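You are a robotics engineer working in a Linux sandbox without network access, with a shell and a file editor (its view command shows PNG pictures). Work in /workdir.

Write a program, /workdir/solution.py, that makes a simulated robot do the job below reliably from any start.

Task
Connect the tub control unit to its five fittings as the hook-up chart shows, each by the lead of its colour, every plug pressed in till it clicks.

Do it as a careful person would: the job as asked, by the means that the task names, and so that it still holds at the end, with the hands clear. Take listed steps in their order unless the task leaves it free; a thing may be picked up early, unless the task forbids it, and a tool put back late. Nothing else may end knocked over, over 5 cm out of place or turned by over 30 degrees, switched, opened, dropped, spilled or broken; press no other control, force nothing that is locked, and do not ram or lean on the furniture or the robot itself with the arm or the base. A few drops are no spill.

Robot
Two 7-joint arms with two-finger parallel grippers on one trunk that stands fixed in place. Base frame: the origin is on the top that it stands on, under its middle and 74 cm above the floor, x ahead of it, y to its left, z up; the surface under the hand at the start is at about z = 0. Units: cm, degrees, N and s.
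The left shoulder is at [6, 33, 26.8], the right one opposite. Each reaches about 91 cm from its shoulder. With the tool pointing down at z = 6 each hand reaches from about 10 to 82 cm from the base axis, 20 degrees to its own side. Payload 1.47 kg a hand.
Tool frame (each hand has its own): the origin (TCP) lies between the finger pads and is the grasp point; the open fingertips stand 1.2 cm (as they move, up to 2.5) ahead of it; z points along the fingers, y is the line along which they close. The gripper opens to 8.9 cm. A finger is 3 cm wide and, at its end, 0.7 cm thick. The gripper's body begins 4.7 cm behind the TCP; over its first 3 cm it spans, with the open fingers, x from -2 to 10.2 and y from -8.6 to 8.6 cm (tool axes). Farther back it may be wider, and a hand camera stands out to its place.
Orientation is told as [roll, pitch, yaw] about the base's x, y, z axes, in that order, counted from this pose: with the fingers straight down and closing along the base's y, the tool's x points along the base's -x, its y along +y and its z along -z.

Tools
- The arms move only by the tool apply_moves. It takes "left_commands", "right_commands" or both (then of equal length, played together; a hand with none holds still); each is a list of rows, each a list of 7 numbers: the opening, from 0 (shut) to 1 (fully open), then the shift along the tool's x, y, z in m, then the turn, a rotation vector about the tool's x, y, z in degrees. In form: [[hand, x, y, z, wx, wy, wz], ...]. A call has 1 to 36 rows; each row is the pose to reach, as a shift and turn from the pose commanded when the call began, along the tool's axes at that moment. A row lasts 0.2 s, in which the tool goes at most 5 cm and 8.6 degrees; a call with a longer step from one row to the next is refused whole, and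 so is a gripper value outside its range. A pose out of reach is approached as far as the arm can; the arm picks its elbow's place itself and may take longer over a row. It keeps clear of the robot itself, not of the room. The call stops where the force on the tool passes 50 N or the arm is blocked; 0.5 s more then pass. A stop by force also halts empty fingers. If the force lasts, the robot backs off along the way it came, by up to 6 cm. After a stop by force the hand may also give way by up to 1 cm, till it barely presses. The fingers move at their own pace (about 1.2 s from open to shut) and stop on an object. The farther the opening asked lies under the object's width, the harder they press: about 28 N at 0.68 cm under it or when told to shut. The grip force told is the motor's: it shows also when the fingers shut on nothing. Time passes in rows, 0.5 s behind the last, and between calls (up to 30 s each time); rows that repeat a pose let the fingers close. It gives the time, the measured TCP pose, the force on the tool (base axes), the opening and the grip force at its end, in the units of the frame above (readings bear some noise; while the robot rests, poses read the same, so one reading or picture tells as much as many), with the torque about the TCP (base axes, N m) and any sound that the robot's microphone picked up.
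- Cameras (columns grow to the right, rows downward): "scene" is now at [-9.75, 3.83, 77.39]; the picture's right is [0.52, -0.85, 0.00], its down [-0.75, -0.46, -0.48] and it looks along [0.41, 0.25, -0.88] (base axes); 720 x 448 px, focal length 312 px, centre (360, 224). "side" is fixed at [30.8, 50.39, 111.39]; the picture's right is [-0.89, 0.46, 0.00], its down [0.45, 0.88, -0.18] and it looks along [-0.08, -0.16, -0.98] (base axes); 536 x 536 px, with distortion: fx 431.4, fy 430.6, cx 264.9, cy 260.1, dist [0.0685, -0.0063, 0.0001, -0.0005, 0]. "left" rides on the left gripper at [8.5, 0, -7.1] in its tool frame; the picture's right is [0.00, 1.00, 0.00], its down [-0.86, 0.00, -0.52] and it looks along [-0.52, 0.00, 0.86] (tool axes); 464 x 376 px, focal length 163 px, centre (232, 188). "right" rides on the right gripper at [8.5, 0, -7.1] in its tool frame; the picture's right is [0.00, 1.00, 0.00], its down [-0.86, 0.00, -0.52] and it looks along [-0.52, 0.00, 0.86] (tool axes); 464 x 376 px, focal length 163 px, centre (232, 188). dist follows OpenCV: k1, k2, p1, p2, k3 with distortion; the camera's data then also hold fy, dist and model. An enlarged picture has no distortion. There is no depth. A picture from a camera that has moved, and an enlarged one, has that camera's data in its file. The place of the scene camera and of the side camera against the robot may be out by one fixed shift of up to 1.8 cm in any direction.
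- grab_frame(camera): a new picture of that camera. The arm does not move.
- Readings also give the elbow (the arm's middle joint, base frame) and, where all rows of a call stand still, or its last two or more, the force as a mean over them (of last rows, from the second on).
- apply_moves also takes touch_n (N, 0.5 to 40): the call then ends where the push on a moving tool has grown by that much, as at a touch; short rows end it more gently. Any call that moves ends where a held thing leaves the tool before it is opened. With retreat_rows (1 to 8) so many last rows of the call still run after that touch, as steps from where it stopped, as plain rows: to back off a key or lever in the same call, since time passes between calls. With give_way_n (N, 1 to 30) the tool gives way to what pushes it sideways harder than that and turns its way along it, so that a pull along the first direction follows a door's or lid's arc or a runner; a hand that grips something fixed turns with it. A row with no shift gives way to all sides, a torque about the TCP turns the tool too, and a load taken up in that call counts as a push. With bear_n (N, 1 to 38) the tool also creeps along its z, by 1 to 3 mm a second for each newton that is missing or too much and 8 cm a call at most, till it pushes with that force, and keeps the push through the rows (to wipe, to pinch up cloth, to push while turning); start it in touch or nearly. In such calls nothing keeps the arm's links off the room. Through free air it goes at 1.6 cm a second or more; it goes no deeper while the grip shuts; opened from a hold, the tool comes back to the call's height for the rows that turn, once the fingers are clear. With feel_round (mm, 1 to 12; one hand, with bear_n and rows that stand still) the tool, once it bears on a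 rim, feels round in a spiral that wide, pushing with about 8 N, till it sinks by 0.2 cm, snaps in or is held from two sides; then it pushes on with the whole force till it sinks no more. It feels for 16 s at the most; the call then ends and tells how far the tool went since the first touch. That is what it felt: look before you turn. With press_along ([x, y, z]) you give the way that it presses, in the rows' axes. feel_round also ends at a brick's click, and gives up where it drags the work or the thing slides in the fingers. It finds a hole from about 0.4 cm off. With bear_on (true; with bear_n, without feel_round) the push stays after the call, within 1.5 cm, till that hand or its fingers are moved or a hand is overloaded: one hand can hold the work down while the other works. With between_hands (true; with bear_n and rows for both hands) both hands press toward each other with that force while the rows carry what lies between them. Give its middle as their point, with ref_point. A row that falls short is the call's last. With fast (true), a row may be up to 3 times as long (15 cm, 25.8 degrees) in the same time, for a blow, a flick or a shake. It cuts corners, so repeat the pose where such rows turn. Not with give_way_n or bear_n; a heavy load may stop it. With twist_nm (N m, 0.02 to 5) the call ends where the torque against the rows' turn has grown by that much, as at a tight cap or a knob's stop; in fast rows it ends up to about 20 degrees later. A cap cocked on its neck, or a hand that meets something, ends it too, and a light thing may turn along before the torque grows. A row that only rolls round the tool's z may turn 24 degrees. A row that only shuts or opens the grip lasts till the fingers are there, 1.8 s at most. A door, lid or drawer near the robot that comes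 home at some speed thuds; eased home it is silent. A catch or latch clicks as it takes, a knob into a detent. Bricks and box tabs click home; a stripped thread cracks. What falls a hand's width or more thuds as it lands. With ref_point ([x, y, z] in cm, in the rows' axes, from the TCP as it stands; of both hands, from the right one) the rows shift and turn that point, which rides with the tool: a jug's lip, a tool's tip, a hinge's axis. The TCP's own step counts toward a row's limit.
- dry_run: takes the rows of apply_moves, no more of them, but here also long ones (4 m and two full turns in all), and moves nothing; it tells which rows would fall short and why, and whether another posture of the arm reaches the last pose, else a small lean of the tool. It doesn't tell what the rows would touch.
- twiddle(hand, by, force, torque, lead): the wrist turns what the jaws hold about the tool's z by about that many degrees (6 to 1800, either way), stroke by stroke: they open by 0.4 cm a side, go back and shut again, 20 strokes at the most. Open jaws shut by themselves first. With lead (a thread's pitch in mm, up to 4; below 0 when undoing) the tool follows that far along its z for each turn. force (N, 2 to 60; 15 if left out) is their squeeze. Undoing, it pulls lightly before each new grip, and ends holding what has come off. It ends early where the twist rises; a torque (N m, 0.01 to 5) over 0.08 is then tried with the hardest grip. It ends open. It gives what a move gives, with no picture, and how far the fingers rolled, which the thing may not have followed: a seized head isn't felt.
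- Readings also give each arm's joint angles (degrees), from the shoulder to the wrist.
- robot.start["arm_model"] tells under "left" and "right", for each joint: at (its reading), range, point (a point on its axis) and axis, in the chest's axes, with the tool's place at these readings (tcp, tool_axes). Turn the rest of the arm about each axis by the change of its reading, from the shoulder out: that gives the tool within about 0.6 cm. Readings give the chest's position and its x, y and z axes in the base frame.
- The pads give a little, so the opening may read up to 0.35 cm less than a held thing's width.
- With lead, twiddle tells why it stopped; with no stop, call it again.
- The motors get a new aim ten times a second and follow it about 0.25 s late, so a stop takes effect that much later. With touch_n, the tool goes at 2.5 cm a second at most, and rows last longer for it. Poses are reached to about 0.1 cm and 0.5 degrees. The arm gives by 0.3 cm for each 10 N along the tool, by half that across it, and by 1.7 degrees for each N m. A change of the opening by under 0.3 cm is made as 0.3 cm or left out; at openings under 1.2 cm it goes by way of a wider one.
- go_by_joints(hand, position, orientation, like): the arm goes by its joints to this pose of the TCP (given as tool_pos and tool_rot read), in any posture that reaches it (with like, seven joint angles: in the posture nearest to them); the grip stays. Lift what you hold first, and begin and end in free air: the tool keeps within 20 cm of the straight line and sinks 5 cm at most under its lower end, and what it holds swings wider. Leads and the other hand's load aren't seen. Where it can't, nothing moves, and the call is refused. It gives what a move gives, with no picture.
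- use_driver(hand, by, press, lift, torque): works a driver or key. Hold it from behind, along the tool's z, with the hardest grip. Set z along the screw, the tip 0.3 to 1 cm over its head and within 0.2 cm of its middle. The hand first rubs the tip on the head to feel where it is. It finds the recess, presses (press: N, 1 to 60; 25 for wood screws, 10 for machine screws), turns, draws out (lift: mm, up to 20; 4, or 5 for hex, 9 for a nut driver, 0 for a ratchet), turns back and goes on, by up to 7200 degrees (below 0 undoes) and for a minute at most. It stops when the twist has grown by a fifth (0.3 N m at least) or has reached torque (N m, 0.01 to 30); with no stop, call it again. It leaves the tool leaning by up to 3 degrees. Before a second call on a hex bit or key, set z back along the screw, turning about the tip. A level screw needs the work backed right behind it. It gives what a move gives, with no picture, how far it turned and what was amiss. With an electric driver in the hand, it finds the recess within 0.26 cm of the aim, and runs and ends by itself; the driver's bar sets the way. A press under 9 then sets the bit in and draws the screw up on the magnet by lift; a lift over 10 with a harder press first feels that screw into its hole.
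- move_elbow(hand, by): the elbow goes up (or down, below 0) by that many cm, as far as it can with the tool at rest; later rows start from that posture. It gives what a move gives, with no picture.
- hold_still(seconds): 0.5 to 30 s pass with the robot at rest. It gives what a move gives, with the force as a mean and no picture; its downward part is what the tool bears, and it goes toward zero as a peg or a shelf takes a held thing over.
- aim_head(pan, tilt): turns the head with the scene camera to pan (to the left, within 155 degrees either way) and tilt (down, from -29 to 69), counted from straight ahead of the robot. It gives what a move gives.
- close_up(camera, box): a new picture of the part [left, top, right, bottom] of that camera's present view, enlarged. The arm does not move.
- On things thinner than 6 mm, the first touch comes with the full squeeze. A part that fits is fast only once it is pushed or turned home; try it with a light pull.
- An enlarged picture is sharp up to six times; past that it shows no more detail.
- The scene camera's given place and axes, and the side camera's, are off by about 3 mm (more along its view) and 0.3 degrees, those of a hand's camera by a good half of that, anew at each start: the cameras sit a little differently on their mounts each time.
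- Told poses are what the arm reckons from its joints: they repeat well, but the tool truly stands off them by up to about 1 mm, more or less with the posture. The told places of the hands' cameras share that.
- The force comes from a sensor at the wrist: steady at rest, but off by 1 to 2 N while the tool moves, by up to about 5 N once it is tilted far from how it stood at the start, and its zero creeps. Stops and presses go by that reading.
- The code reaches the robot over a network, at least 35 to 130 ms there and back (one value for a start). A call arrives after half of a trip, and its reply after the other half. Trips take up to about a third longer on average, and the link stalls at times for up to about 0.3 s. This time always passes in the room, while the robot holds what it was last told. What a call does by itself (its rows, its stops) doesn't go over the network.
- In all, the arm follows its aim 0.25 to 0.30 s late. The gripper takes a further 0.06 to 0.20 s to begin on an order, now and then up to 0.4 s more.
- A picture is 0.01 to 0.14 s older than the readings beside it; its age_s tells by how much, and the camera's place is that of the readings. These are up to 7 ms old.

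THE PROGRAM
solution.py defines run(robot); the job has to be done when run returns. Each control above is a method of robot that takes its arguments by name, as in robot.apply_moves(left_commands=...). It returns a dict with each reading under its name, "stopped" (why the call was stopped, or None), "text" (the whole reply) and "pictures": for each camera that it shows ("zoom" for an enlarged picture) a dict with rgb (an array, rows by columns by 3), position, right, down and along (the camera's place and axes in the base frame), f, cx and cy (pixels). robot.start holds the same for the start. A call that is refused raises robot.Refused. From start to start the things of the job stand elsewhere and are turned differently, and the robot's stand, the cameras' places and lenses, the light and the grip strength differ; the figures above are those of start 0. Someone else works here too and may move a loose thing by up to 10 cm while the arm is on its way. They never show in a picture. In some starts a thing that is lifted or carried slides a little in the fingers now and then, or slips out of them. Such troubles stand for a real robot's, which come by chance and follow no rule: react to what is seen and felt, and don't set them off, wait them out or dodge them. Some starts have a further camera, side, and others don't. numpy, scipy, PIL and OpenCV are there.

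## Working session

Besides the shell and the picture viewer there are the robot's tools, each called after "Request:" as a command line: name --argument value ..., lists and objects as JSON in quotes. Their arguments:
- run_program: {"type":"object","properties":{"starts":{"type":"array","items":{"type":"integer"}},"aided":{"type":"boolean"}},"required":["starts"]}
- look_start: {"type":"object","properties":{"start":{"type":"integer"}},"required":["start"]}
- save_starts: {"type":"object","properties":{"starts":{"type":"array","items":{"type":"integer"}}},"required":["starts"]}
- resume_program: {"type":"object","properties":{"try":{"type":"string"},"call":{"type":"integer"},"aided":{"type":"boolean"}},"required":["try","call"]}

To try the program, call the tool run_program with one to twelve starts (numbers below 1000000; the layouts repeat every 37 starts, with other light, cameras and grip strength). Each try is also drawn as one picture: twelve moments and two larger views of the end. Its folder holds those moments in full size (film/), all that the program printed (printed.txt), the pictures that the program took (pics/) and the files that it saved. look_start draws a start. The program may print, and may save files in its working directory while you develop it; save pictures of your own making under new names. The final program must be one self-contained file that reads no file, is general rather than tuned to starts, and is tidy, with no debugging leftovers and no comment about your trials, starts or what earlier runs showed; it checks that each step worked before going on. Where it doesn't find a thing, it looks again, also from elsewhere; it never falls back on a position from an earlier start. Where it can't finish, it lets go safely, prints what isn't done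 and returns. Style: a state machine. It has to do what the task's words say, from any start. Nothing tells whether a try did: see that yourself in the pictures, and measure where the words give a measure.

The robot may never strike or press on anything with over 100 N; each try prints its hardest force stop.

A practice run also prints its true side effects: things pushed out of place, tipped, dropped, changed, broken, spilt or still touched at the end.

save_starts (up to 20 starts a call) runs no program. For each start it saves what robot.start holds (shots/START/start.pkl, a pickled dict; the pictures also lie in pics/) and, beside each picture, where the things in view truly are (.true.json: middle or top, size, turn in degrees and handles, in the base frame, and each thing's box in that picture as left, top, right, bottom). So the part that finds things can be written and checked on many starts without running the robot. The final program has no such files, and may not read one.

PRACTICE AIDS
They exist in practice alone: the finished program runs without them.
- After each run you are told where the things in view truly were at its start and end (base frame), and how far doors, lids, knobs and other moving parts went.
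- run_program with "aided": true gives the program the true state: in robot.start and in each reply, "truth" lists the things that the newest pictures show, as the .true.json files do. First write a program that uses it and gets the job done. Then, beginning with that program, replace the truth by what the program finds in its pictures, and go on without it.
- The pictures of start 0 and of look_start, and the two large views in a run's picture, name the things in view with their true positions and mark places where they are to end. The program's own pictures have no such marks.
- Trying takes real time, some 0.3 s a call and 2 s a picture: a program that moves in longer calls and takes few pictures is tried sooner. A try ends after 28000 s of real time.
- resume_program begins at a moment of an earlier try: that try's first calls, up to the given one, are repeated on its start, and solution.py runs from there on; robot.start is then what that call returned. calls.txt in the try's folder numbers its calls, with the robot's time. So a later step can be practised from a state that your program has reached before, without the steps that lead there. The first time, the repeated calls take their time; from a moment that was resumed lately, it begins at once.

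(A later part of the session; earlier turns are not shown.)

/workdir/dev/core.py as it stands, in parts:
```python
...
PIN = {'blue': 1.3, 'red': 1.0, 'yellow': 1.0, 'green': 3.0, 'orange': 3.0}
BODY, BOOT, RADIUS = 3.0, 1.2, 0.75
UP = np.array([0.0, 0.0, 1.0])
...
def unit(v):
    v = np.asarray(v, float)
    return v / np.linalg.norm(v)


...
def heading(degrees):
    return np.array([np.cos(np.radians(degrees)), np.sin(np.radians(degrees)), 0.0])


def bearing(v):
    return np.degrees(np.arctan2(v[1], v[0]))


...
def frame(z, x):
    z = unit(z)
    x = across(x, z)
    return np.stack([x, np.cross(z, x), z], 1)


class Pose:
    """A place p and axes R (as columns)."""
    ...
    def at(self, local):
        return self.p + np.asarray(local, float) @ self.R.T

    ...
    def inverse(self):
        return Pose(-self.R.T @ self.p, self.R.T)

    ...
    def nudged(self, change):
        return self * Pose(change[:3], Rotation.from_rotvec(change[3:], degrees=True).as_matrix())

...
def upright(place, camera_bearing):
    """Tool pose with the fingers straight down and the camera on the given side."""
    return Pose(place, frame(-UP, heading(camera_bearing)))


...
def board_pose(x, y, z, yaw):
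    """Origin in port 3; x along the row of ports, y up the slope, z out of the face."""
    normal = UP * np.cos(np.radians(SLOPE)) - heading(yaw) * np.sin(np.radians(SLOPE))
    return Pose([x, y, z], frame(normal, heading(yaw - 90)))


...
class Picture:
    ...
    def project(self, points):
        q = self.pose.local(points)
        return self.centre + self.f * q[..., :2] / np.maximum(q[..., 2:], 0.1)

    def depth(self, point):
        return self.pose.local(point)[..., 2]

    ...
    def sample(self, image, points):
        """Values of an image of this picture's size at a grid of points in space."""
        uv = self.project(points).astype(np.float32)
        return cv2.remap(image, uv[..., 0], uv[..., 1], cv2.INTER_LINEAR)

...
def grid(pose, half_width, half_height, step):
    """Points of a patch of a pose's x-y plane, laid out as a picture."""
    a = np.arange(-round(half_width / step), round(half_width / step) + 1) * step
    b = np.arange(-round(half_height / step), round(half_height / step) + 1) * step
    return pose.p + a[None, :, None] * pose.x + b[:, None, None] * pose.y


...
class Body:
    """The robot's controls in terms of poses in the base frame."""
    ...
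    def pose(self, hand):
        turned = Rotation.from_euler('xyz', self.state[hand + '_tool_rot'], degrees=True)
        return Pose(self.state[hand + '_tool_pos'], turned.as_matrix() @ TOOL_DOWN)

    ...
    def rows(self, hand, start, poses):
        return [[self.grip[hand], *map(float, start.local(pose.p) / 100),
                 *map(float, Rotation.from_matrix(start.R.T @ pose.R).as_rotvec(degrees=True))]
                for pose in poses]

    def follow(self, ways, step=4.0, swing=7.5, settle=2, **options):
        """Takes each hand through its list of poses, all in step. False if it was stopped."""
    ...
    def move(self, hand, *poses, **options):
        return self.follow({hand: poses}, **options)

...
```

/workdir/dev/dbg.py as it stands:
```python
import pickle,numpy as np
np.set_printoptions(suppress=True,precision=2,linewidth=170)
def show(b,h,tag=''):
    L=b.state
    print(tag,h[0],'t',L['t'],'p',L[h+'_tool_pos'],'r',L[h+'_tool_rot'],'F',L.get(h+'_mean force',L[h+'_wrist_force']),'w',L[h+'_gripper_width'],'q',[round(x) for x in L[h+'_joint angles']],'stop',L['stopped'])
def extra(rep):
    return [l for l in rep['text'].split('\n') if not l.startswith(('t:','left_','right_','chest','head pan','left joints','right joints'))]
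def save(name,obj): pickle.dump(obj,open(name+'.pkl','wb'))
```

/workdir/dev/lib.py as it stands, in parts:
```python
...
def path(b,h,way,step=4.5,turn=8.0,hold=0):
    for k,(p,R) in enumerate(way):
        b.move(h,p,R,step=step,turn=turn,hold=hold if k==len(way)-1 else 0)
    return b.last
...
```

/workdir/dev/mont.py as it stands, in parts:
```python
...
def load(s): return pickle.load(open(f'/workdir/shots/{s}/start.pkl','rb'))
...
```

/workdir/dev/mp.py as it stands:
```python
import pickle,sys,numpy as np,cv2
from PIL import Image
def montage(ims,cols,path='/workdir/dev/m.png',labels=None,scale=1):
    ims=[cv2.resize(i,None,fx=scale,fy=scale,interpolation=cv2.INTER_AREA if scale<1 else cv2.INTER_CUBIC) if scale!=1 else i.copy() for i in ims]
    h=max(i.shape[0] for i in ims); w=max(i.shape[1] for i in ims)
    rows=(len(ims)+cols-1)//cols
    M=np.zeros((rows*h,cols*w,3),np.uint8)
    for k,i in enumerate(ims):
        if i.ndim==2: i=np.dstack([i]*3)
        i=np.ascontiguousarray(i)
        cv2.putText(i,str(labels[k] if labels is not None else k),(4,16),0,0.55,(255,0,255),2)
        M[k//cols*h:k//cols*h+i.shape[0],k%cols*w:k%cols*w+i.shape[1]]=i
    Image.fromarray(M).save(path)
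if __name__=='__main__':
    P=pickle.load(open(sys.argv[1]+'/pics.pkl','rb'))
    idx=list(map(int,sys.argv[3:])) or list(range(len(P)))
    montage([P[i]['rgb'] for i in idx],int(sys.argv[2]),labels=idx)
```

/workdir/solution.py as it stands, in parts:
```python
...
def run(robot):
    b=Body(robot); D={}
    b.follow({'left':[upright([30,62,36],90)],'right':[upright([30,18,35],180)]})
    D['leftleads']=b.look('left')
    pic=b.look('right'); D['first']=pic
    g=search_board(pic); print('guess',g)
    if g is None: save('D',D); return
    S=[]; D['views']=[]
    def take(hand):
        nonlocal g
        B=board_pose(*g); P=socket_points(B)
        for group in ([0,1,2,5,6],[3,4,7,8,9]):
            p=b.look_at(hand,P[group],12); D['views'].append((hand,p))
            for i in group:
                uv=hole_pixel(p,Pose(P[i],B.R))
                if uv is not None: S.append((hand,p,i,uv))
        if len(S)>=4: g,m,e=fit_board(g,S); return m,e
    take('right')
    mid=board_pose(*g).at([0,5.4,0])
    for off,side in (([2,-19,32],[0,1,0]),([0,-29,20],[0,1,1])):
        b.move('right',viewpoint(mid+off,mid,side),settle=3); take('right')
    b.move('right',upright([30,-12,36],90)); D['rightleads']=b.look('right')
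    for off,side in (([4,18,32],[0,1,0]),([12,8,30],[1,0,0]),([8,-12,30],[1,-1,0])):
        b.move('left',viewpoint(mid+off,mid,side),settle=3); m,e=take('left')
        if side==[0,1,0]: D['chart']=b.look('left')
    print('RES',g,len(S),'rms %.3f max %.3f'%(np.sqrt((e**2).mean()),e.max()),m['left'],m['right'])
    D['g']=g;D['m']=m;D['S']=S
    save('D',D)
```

```bash
cd /workdir; cat > dev/rect.py <<'E'
import sys; sys.path.insert(0,'dev')
from core import *
from dbg import *
from mp import montage
D=pickle.load(open('runs/006_start0/D.pkl','rb')); B=board_pose(*D['g'])
out=[]
def rect(pic,hand,pose,w,h,step):
    pic.pose=pic.told.nudged(D['m'][hand]); G=grid(pose,w,h,step)[::-1]
    im=np.ascontiguousarray(pic.sample(pic.rgb,G))
    for a in range(-int(w//5)*5,int(w)+1,5):
        x=int((a+w)/step); cv2.line(im,(x,0),(x,im.shape[0]),(0,255,255),1); cv2.putText(im,str(a),(x+2,im.shape[0]-4),0,0.35,(255,255,0))
    for a in range(-int(h//5)*5,int(h)+1,5):
        y=int((h-a)/step); cv2.line(im,(0,y),(im.shape[1],y),(0,255,255),1); cv2.putText(im,str(a),(2,y-2),0,0.35,(255,255,0))
    return im
out.append(rect(D['first'],'right',Pose(B.at([0,5,0]),B.R),27,17,0.08))
out.append(rect(D['chart'],'left',Pose(B.at([0,5,0]),B.R),27,17,0.08))
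out.append(cv2.resize(D['leftleads'].rgb,None,fx=1.13,fy=1.13)); out.append(cv2.resize(D['rightleads'].rgb,None,fx=1.13,fy=1.13))
montage(out,2)
E
python3 dev/rect.py
```

```text
(no output)
```

View /workdir/dev/m.png

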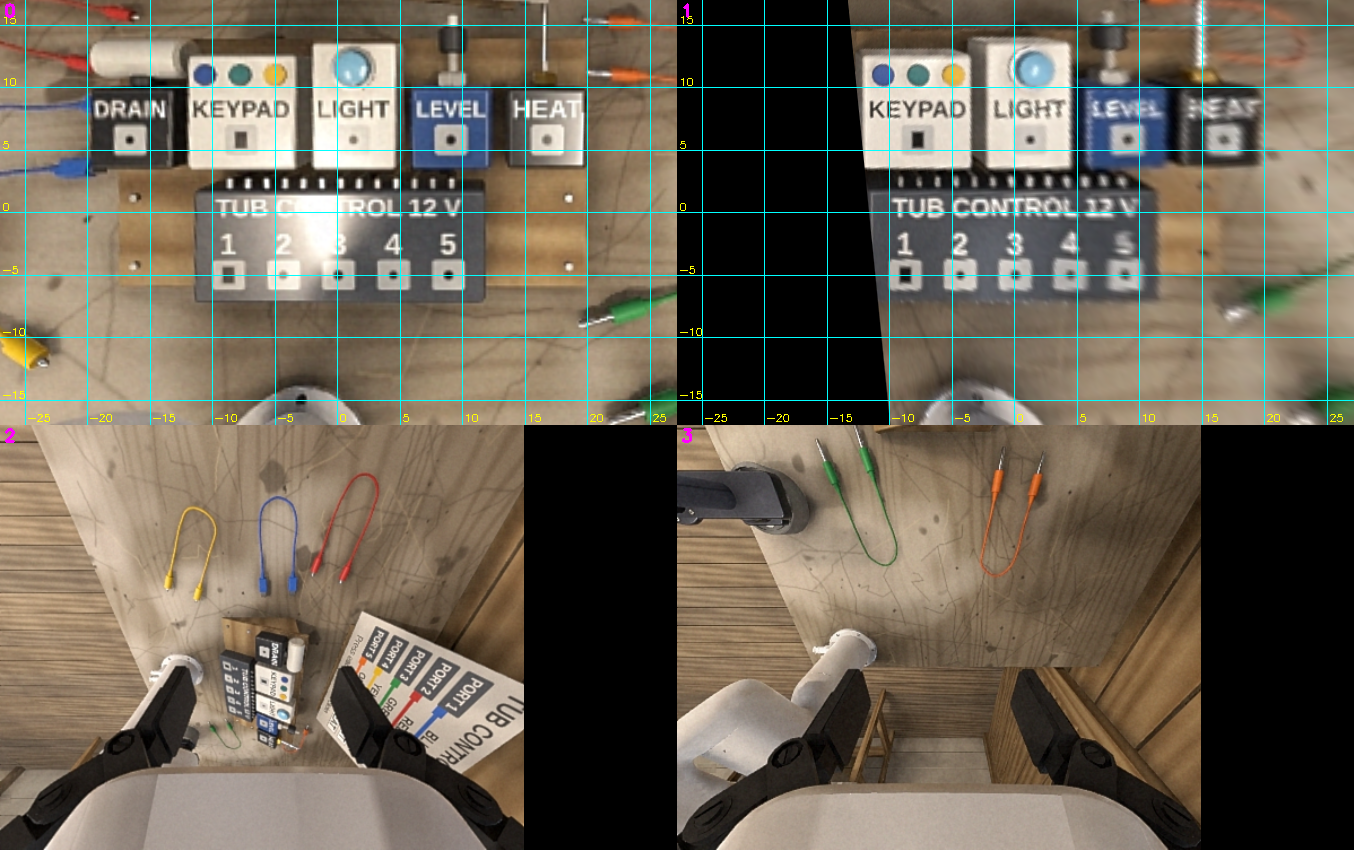

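```bash
cd /workdir; cat > dev/plugs.py <<'E'
from core import *

# Hue range (degrees) and least saturation of each lead's colour.
SHADES = {'red': (-20, 11, 0.5), 'orange': (11, 28, 0.6), 'yellow': (37, 62, 0.55),
          'green': (80, 170, 0.25), 'blue': (200, 250, 0.33)}


def colour_mask(picture, colour):
    low, high, saturation = SHADES[colour]
    smooth = cv2.GaussianBlur(picture.rgb.astype(np.float32) / 255, (0, 0), 0.5 + picture.f / 1500)
    hue, sat, value = cv2.split(cv2.cvtColor(smooth, cv2.COLOR_RGB2HSV))
    return (((hue - low) % 360 < high - low) & (sat > saturation) & (value > 0.12)).astype(np.uint8)


def plug_stencil(direction, step):
    """Weights that answer to a plug's body and boot with nothing of its colour around."""
    points = grid(Pose([0, 0, 0], np.eye(3)), 3.2, 3.2, step)
    along, aside = points @ heading(direction), np.abs(points @ heading(direction + 90))
    zones = [((np.abs(along) < 1.4) & (aside < 0.62), 0.8),
             ((along < -1.5) & (along > -2.9) & (aside < 0.2), 0.2),
             ((np.abs(along) < 1.5) & (aside > 1.0) & (aside < 1.4), -0.4),
             ((along > 1.75) & (along < 2.4) & (aside < 0.8), -0.25),
             ((along < -1.9) & (along > -2.9) & (aside > 0.6) & (aside < 1.1), -0.25)]
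    return sum(zone * weight / zone.sum() for zone, weight in zones).astype(np.float32)


def spot_plugs(picture, mask, plane, half_width, half_height, directions, step=0.12):
    """Plug-shaped patches on a plane, best first: (score, the body's middle, the tip's direction)."""
    points = grid(plane, half_width, half_height, step)
    flat = picture.sample(mask.astype(np.float32), points)
    scores = np.array([cv2.filter2D(flat, -1, plug_stencil(d, step), borderType=cv2.BORDER_CONSTANT)
                       for d in directions])
    best, found = scores.max(0), []
    while best.max() > 0.5 and len(found) < 6:
        at = np.unravel_index(best.argmax(), best.shape)
        found.append((best[at], points[at], plane.R @ heading(directions[scores[:, at[0], at[1]].argmax()])))
        best[np.linalg.norm(points - points[at], axis=-1) < 1.6] = 0
    return found


def plug_shape(colour):
    """Corner points of body and boot. Origin in the body's front face, z to the tip, y the wide way."""
    ring = np.array([heading(a) for a in range(0, 360, 10)])
    if colour == 'blue':
        edge = 0.16
        core = np.array([[x * (0.75 - edge), y * (0.85 - edge), z]
                         for x in (-1, 1) for y in (-1, 1) for z in (-edge, edge - BODY)])
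        ball = np.array([unit(v) for v in np.indices((3, 3, 3)).reshape(3, -1).T - 1 if v.any()])
        body = (core[:, None] + edge * ball).reshape(-1, 3)
    else:
        body = np.concatenate([ring * radius - UP * back for radius, back in
                               ((0.63, 0), (RADIUS, 0.12), (RADIUS, BODY - 0.12), (0.63, BODY))])
    return body, np.concatenate([ring * 0.43 - UP * BODY, ring * 0.27 - UP * (BODY + BOOT)])


def outline_distance(corners, pixels):
    """Distance of pixels outside (below 0: inside) the convex outline of some corners."""
    hull = corners[cv2.convexHull(corners.astype(np.float32), returnPoints=False)[:, 0]]
    edges = np.roll(hull, -1, 0) - hull
    normals = edges[:, ::-1] * [1, -1] / np.maximum(np.linalg.norm(edges, axis=1, keepdims=True), 1e-9)
    return (pixels @ normals.T - (hull * normals).sum(1)).max(1)


def outline_misses(picture, pixels, plug, shape):
    parts = [outline_distance(picture.project(plug.at(part)), pixels) for part in shape]
    return (np.min(parts, 0) + 0.5) * picture.depth(plug.p) / picture.f


def outline_pixels(picture, mask, plug, shape, reach):
    """Edge pixels of a colour's patches near a plug's expected outline, without the cord's."""
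    contours = cv2.findContours(mask, cv2.RETR_EXTERNAL, cv2.CHAIN_APPROX_NONE)[0]
    pixels = np.concatenate([c[:, 0] for c in contours if len(c) > 20] + [np.zeros((0, 2))]).astype(float)
    pixels = pixels[((pixels > 0) & (pixels < picture.size - 1)).all(1)]
    pixels = pixels[np.abs(outline_misses(picture, pixels, plug, shape)) < reach]
    return pixels[::max(1, len(pixels) // 200)]


def fit_plug(colour, views, guess, leeway):
    """The plug pose whose outline fits the views (picture, mask), and the share of outline that fits.

    leeway: how far the guess may be off, along and about its own axes.
    """
    shape, middle = plug_shape(colour), Pose([0, 0, -BODY / 2], np.eye(3))
    leeway, change = np.array(leeway, float), np.zeros(6)

    def posed(state):
        return (guess * middle).nudged(state * leeway) * middle.inverse()

    for reach, scale in ((0.8, 0.25), (0.4, 0.08), (0.2, 0.03)):
        edges = [(picture, outline_pixels(picture, mask, posed(change), shape, reach)) for picture, mask in views]
        if min(len(pixels) for _, pixels in edges) < 20:
            return guess, 0.0

        def residuals(state):
            plug, out = posed(state), [state * 0.1]
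            for picture, pixels in edges:
                miss = outline_misses(picture, pixels, plug, shape) / scale
                out.append(np.sign(miss) * np.sqrt(np.log1p(miss ** 2) * 10 / len(pixels)))
            return np.concatenate(out)

        change = least_squares(residuals, change, diff_step=None, max_nfev=25, ftol=1e-4).x
    plug = posed(change)
    return plug, min(overlap(picture, mask, plug, shape) for picture, mask in views)


def overlap(picture, mask, plug, shape):
    """How well a colour's patch and a plug's outline cover each other, from 0 to 1."""
    drawn = np.zeros_like(mask)
    for part in shape:
        hull = cv2.convexHull(picture.project(plug.at(part)).astype(np.float32))
        cv2.fillConvexPoly(drawn, np.int32(hull * 16), 1, shift=4)
    near = cv2.distanceTransform(1 - drawn, cv2.DIST_L2, 3) < 0.4 * picture.f / picture.depth(plug.p)
    return (drawn & mask).sum() / max(((drawn | mask) * near).sum(), 1)


def plug_pose(middle, axis, wide):
    axis = unit(axis)
    return Pose(middle + axis * BODY / 2, frame(axis, np.cross(wide, axis)))
E
cat >> dev/dbg.py <<'E'
import cv2
def overlay(picture,mask,plug,shape):
    im=picture.rgb.copy()
    cv2.drawContours(im,cv2.findContours(mask,cv2.RETR_LIST,cv2.CHAIN_APPROX_NONE)[0],-1,(255,255,255),1)
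    if plug is not None:
        for part in shape:
            hull=cv2.convexHull(picture.project(plug.at(part)).astype(np.float32))
            cv2.polylines(im,[np.int32(hull*16)],True,(255,0,255),1,cv2.LINE_AA,4)
    return im
E
cat > dev/t1.py <<'E'
import sys,time; sys.path.insert(0,'dev')
from plugs import *
from dbg import *
from mp import montage
P=pickle.load(open('runs/003_start0/pics.pkl','rb')); out=[]
for i,col,m in ((6,'green',[17.5,6.8,.75]),(8,'blue',[30,59,.75]),(9,'blue',[36.8,59.3,.75]),(10,'red',[41.7,63.5,.75]),(12,'yellow',[14.8,57.1,.75])):
    pic=Picture(P[i],[0.04,0.14,-0.41,0.19,-0.16,0] if i>6 else [-0.05,0.19,0.23,0.07,-0.21,0.11]); t=time.time(); mask=colour_mask(pic,col)
    f=spot_plugs(pic,mask,Pose(m,np.eye(3)),4,4,np.arange(0,360,10))
    s,c,d=f[0]; g=plug_pose(c,d,np.cross(UP,d))
    pl,q=fit_plug(col,[(pic,mask)],g,[.3,.5,.5,10,3,5])
    L=PIN[col]+4.2
    print(col,len(f),'score %.2f'%s,c,round(bearing(d)-90),'->',pl.at([0,0,PIN[col]-L/2]),round(bearing(pl.z)-90,1),pl.z[2].round(3),'q %.2f'%q,'%.2fs'%(time.time()-t))
    out.append(overlay(pic,mask,pl,plug_shape(col))[70:300,60:410])
montage(out,3)
E
python3 dev/t1.py
```

```text
green 2 score 1.00 [17.74  6.08  0.75] 10 -> [17.42  6.7   1.05] 13.8 -0.035 q 0.93 0.09s
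blue 2 score 1.00 [30.   58.88  0.75] -180 -> [29.9  59.09  1.33] -177.4 -0.027 q 0.94 0.07s
blue 2 score 0.83 [37.04 59.3   0.75] -170 -> [36.63 59.31  1.02] -177.4 -0.01 q 0.95 0.08s
red 2 score 0.98 [41.7  63.38  0.75] -190 -> [41.48 63.41  0.94] -187.1 -0.162 q 0.92 0.08s
yellow 2 score 0.99 [14.68 56.74  0.75] -200 -> [14.74 57.05  0.91] -203.2 -0.037 q 0.93 0.09s
```

View /workdir/dev/m.png

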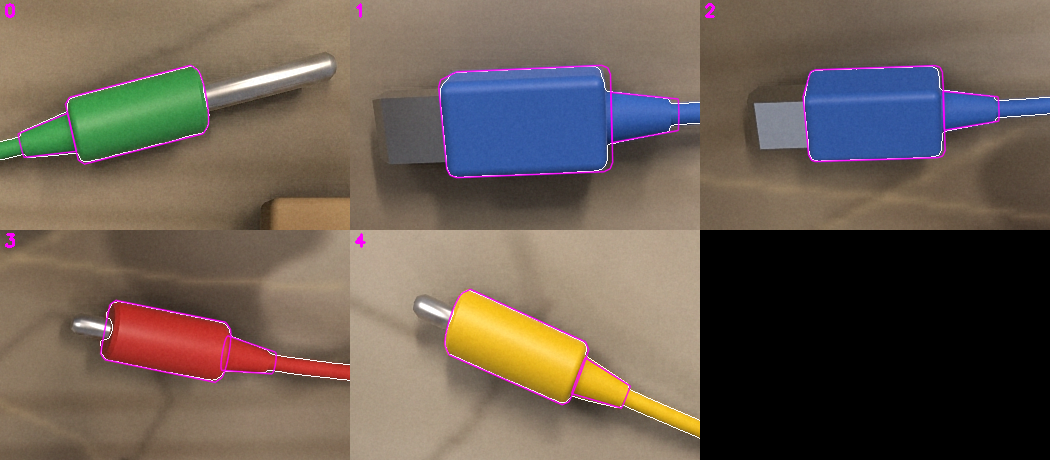

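```bash
cd /workdir; cat >> dev/plugs.py <<'E'


def hold_of(lean, through, ahead):
    """A plug's pose in the tool frame: its axis leans from the tool's z toward its x."""
    axis = np.array([np.sin(np.radians(lean)), 0, np.cos(np.radians(lean))])
    front = 1.5 * abs(axis[0]) + 2.5 * axis[2] + ahead
    point = np.array([0, 0, through])
    return Pose(point + (front - point @ axis) * axis, frame(axis, np.cross([0, 1, 0], axis)))


def tool_for(front, axis, side, hold):
    """Tool pose that holds a plug there, with the gripper toward the given side of it."""
    sign = np.sign(hold.z[0])
    return Pose(front, frame(axis, sign * np.asarray(side, float))) * hold.inverse()
E
cat > solution.py <<'E'
import sys
sys.path.insert(0,'/workdir/dev')
from plugs import *
from dbg import *
def run(robot):
    b=Body(robot); B=board_pose(20.55,30,5.4,0); pics=[]
    b.follow({'left':[upright([30,55,36],90),upright([33,48,26],0)],'right':[upright([33,-5,30],90),tool_for([25,10,20],-UP,[0,-1,0],hold_of(-65,1.2,.4))]})
    show(b,'left');show(b,'right')
    for port in (1,2,3,4,5):
        S=B.at([*SOCKETS[port],0])
        for lean,e in ((65,0),(75,0),(85,0),(65,20),(75,20)):
            H=hold_of(-lean,1.2,.4); side=B.R@heading(e)
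            T=[tool_for(S+B.z*h+off,-B.z,side,H) for h,off in ((8,[6,-5,0]),(4.5,0),(2.5,0),(0,0))]
            r=robot.dry_run(right_commands=b.rows('right',b.pose('right'),T))
            print(port,lean,e,r['text'][:330].replace('\n',' | '))
    print(r.keys())
E
```

```text
(no output)
```

Request:
run_program --starts '[0]'

```text
start 0: the program ran to its end; ended at 10 s after 27 calls; force stops 0; side effects: none; picture: runs/007_start0/film.png
truly, at the start (base frame, cm): red lead middle [47.4, 72.2, 0.3]; red plug middle [41.7, 63.5, 0.7], turned 166.0 degrees; red plug middle [48.2, 61.8, 0.7], turned 166.0 degrees; blue lead middle [33.0, 69.2, 0.3]; blue plug middle [30.0, 59.0, 0.8], turned -178.0 degrees; blue plug middle [36.8, 59.3, 0.8], turned -178.0 degrees; yellow lead middle [15.7, 67.5, 0.3]; yellow plug middle [8.6, 59.8, 0.7], turned 156.0 degrees; yellow plug middle [14.8, 57.1, 0.7], turned 156.0 degrees; green lead middle [16.9, -4.7, 0.3]; green plug middle [10.9, 5.1, 0.8], turned 14.0 degrees; green plug middle [17.5, 6.8, 0.8], turned 14.0 degrees; orange lead middle [42.8, -7.1, 0.3]; orange plug middle [40.3, 4.0, 0.8], turned -4.0 degrees; orange plug middle [47.1, 3.5, 0.8], turned -4.0 degrees; hook-up chart middle [60.0, 30.8, 13.4], turned -97.0 degrees
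truly, at the end (base frame, cm): red lead middle [47.4, 72.2, 0.3]; red plug middle [41.7, 63.5, 0.7], turned 166.0 degrees; red plug middle [48.2, 61.8, 0.7], turned 166.0 degrees; blue lead middle [33.0, 69.2, 0.3]; blue plug middle [30.0, 59.0, 0.8], turned -178.0 degrees; blue plug middle [36.8, 59.3, 0.8], turned -178.0 degrees; yellow lead middle [15.7, 67.5, 0.3]; yellow plug middle [8.6, 59.8, 0.7], turned 156.0 degrees; yellow plug middle [14.8, 57.1, 0.7], turned 156.0 degrees; green lead middle [16.9, -4.7, 0.3]; green plug middle [10.9, 5.1, 0.8], turned 14.0 degrees; green plug middle [17.5, 6.8, 0.8], turned 14.0 degrees; orange lead middle [42.8, -7.1, 0.3]; orange plug middle [40.3, 4.0, 0.8], turned -4.0 degrees; orange plug middle [47.1, 3.5, 0.8], turned -4.0 degrees; hook-up chart middle [60.0, 30.8, 13.4], turned -97.0 degrees
 short: row 1, 2, 3, 4 (row 1: the arm would meet the other arm; short by 1.2 cm and 1.0 degrees; no clear posture reaches the last pose from here)
2 75 0 right hand would fall short: row 2, 3, 4 (row 2: the arm would meet the other arm; short by 7.0 cm and 0.0 degrees; no clear posture reaches the last pose from here)
2 85 0 right hand would fall short: row 2, 3, 4 (row 2: the arm would meet the other arm; short by 3.4 cm and 0.0 degrees; no clear posture reaches the last pose from here; it does with the tool turned by [-13.0, 3.0, 27.0] degrees about the base axes)
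2 65 20 right hand would fall short: row 2, 3, 4 (row 2: the arm would meet the other arm; short by 6.5 cm and 0.0 degrees; no clear posture reaches the last pose from here; it does with the tool turned by [-8.0, 6.0, 11.0] degrees about the base axes)
2 75 20 right hand would fall short: row 2, 3 (row 2: the arm would meet the other arm; short by 4.5 cm and 0.0 degrees; another posture of the arm reaches the last pose)
3 65 0 right hand would fall short: row 2, 3, 4 (row 2: the arm would meet the other arm; short by 6.1 cm and 0.0 degrees; another posture of the arm reaches the last pose)
3 75 0 right hand would fall short: row 2, 3 (row 2: the arm would meet the other arm; short by 3.6 cm and 0.0 degrees; another posture of the arm reaches the last pose)
3 85 0 right hand would fall short: row 2, 3, 4 (row 2: the arm would meet the robot's body; short by 0.6 cm and 0.0 degrees; another posture of the arm reaches the last pose)
3 65 20 right hand would fall short: row 2, 3, 4 (row 2: the arm would meet the other arm; short by 4.8 cm and 0.0 degrees; another posture of the arm reaches the last pose)
3 75 20 right hand would fall short: row 2 (row 2: the arm would meet the other arm; short by 1.7 cm and 0.0 degrees; another posture of the arm reaches the last pose)
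4 65 0 right hand would fall short: row 2 (row 2: the arm would meet the robot's body; short by 1.1 cm and 0.0 degrees; another posture of the arm reaches the last pose)
4 75 0 every row is in reach
4 85 0 every row is in reach
4 65 20 right hand would fall short: row 2 (row 2: the arm would meet the other arm; short by 0.5 cm and 0.0 degrees; another posture of the arm reaches the last pose)
4 75 20 every row is in reach
5 65 0 every row is in reach
5 75 0 every row is in reach
5 85 0 every row is in reach
5 65 20 every row is in reach
5 75 20 every row is in reach
dict_keys(['stopped', 'text', 'every row is in reach', 'pictures'])
```

```bash
cd /workdir; cat > solution.py <<'E'
import sys,re
sys.path.insert(0,'/workdir/dev')
from plugs import *
from dbg import *
def short(t):
    m=re.search(r'row ([\d, ]+) \(row \d: (.*?); short by ([\d.]+)',t)
    return 'ok' if 'every row' in t else (m.group(1).replace(', ','')+':'+m.group(2).split()[-2][:3]+m.group(3) if m else t[:60])
def run(robot):
    b=Body(robot); B=board_pose(20.55,30,5.4,0); pics=[]
    b.follow({'left':[upright([30,55,36],90),upright([33,60,30],60)],'right':[upright([33,-5,30],90),upright([26,10,22],0)]})
    show(b,'left');show(b,'right')
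    for port,es in ((1,(90,)),(2,(30,45,70)),(3,(20,30,45,90)),(4,(0,15,30)),(5,(0,15,30))):
        S=B.at([*SOCKETS[port],0])
        for e in es:
            out=[]
            for lean in (22,30,38):
                H=hold_of(lean,1.5,.4); side=B.R@heading(e)
                T=[tool_for(S+B.z*h+off,-B.z,side,H) for h,off in ((8,[6,-5,0]),(5,0),(2.5,0),(0,0))]
                out.append(short(robot.dry_run(right_commands=b.rows('right',b.pose('right'),T))['text']))
            print(port,e,out)
    b.follow({'left':[upright([33,50,26],0)],'right':[upright([25,5,25],0)]})
    for port,es in (('DRAIN',(90,)),('KEYPAD',(90,180)),('LIGHT',(90,)),('LEVEL',(90,)),('HEAT',(90,))):
        S=B.at([*SOCKETS[port],0])
        if port=='LEVEL': b.move('right',upright([22,-8,25],0))
        for e in es:
            out=[]
            for lean in (22,30,38):
                H=hold_of(lean,1.5,.4); side=B.R@heading(e)
                T=[tool_for(S+B.z*h+off,-B.z,side,H) for h,off in ((8,[4,0,0]),(5,0),(2.5,0),(0,0))]
                out.append(short(robot.dry_run(left_commands=b.rows('left',b.pose('left'),T))['text']))
            print(port,e,out)
E
```

```text
(no output)
```

Request:
run_program --starts '[0]'

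```text
start 0: the program ran to its end; ended at 18 s after 64 calls; force stops 0; side effects: none; picture: runs/008_start0/film.png
truly, at the start (base frame, cm): red lead middle [47.4, 72.2, 0.3]; red plug middle [41.7, 63.5, 0.7], turned 166.0 degrees; red plug middle [48.2, 61.8, 0.7], turned 166.0 degrees; blue lead middle [33.0, 69.2, 0.3]; blue plug middle [30.0, 59.0, 0.8], turned -178.0 degrees; blue plug middle [36.8, 59.3, 0.8], turned -178.0 degrees; yellow lead middle [15.7, 67.5, 0.3]; yellow plug middle [8.6, 59.8, 0.7], turned 156.0 degrees; yellow plug middle [14.8, 57.1, 0.7], turned 156.0 degrees; green lead middle [16.9, -4.7, 0.3]; green plug middle [10.9, 5.1, 0.8], turned 14.0 degrees; green plug middle [17.5, 6.8, 0.8], turned 14.0 degrees; orange lead middle [42.8, -7.1, 0.3]; orange plug middle [40.3, 4.0, 0.8], turned -4.0 degrees; orange plug middle [47.1, 3.5, 0.8], turned -4.0 degrees; hook-up chart middle [60.0, 30.8, 13.4], turned -97.0 degrees
truly, at the end (base frame, cm): red lead middle [47.4, 72.2, 0.3]; red plug middle [41.7, 63.5, 0.7], turned 166.0 degrees; red plug middle [48.2, 61.8, 0.7], turned 166.0 degrees; blue lead middle [33.0, 69.2, 0.3]; blue plug middle [30.0, 59.0, 0.8], turned -178.0 degrees; blue plug middle [36.8, 59.3, 0.8], turned -178.0 degrees; yellow lead middle [15.7, 67.5, 0.3]; yellow plug middle [8.6, 59.8, 0.7], turned 156.0 degrees; yellow plug middle [14.8, 57.1, 0.7], turned 156.0 degrees; green lead middle [16.9, -4.7, 0.3]; green plug middle [10.9, 5.1, 0.8], turned 14.0 degrees; green plug middle [17.5, 6.8, 0.8], turned 14.0 degrees; orange lead middle [42.8, -7.1, 0.3]; orange plug middle [40.3, 4.0, 0.8], turned -4.0 degrees; orange plug middle [47.1, 3.5, 0.8], turned -4.0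 degrees; hook-up chart middle [60.0, 30.8, 13.4], turned -97.0 degrees
 l t 6.7 p [33.0, 59.99, 30.01] r [0.0, -0.2, -119.8] F [-0.13, 0.15, -0.13] w 8.88 q [-52, -19, 6, 124, 2, 75, 13] stop None
 r t 6.7 p [25.99, 10.01, 22.06] r [0.1, 0.0, -179.9] F [0.02, 0.16, -0.05] w 8.88 q [37, 2, 28, 117, -1, 62, 66] stop None
1 90 ['1234:oth9.5', '234:oth4.3', '234:is5.3']
2 30 ['1234:oth5.2', '1234:oth3.7', '1234:oth1.7']
2 45 ['1234:oth5.1', '1234:oth3.2', '1234:oth0.7']
2 70 ['1234:oth5.5', '1234:oth2.6', '234:oth6.5']
3 20 ['1234:oth1.7', '234:oth7.4', '234:oth5.4']
3 30 ['1234:oth1.5', '234:oth7.1', '234:oth5.2']
3 45 ['1234:oth1.5', '234:oth6.8', '234:oth5.1']
3 90 ['1234:oth2.7', '1234:oth0.5', '23:oth5.5']
4 0 ['234:oth4.9', '2:oth2.3', 'ok']
4 15 ['234:oth4.6', '23:oth2.5', 'ok']
4 30 ['234:oth4.8', '23:oth2.9', '2:oth0.9']
5 0 ['ok', 'ok', 'ok']
5 15 ['ok', 'ok', 'ok']
5 30 ['ok', 'ok', 'ok']
DRAIN 90 ['ok', 'ok', 'ok']
KEYPAD 90 ['ok', 'ok', 'ok']
KEYPAD 180 ['ok', 'ok', 'ok']
LIGHT 90 ['ok', 'ok', 'ok']
LEVEL 90 ['ok', 'ok', 'ok']
HEAT 90 ['ok', 'ok', 'ok']
```

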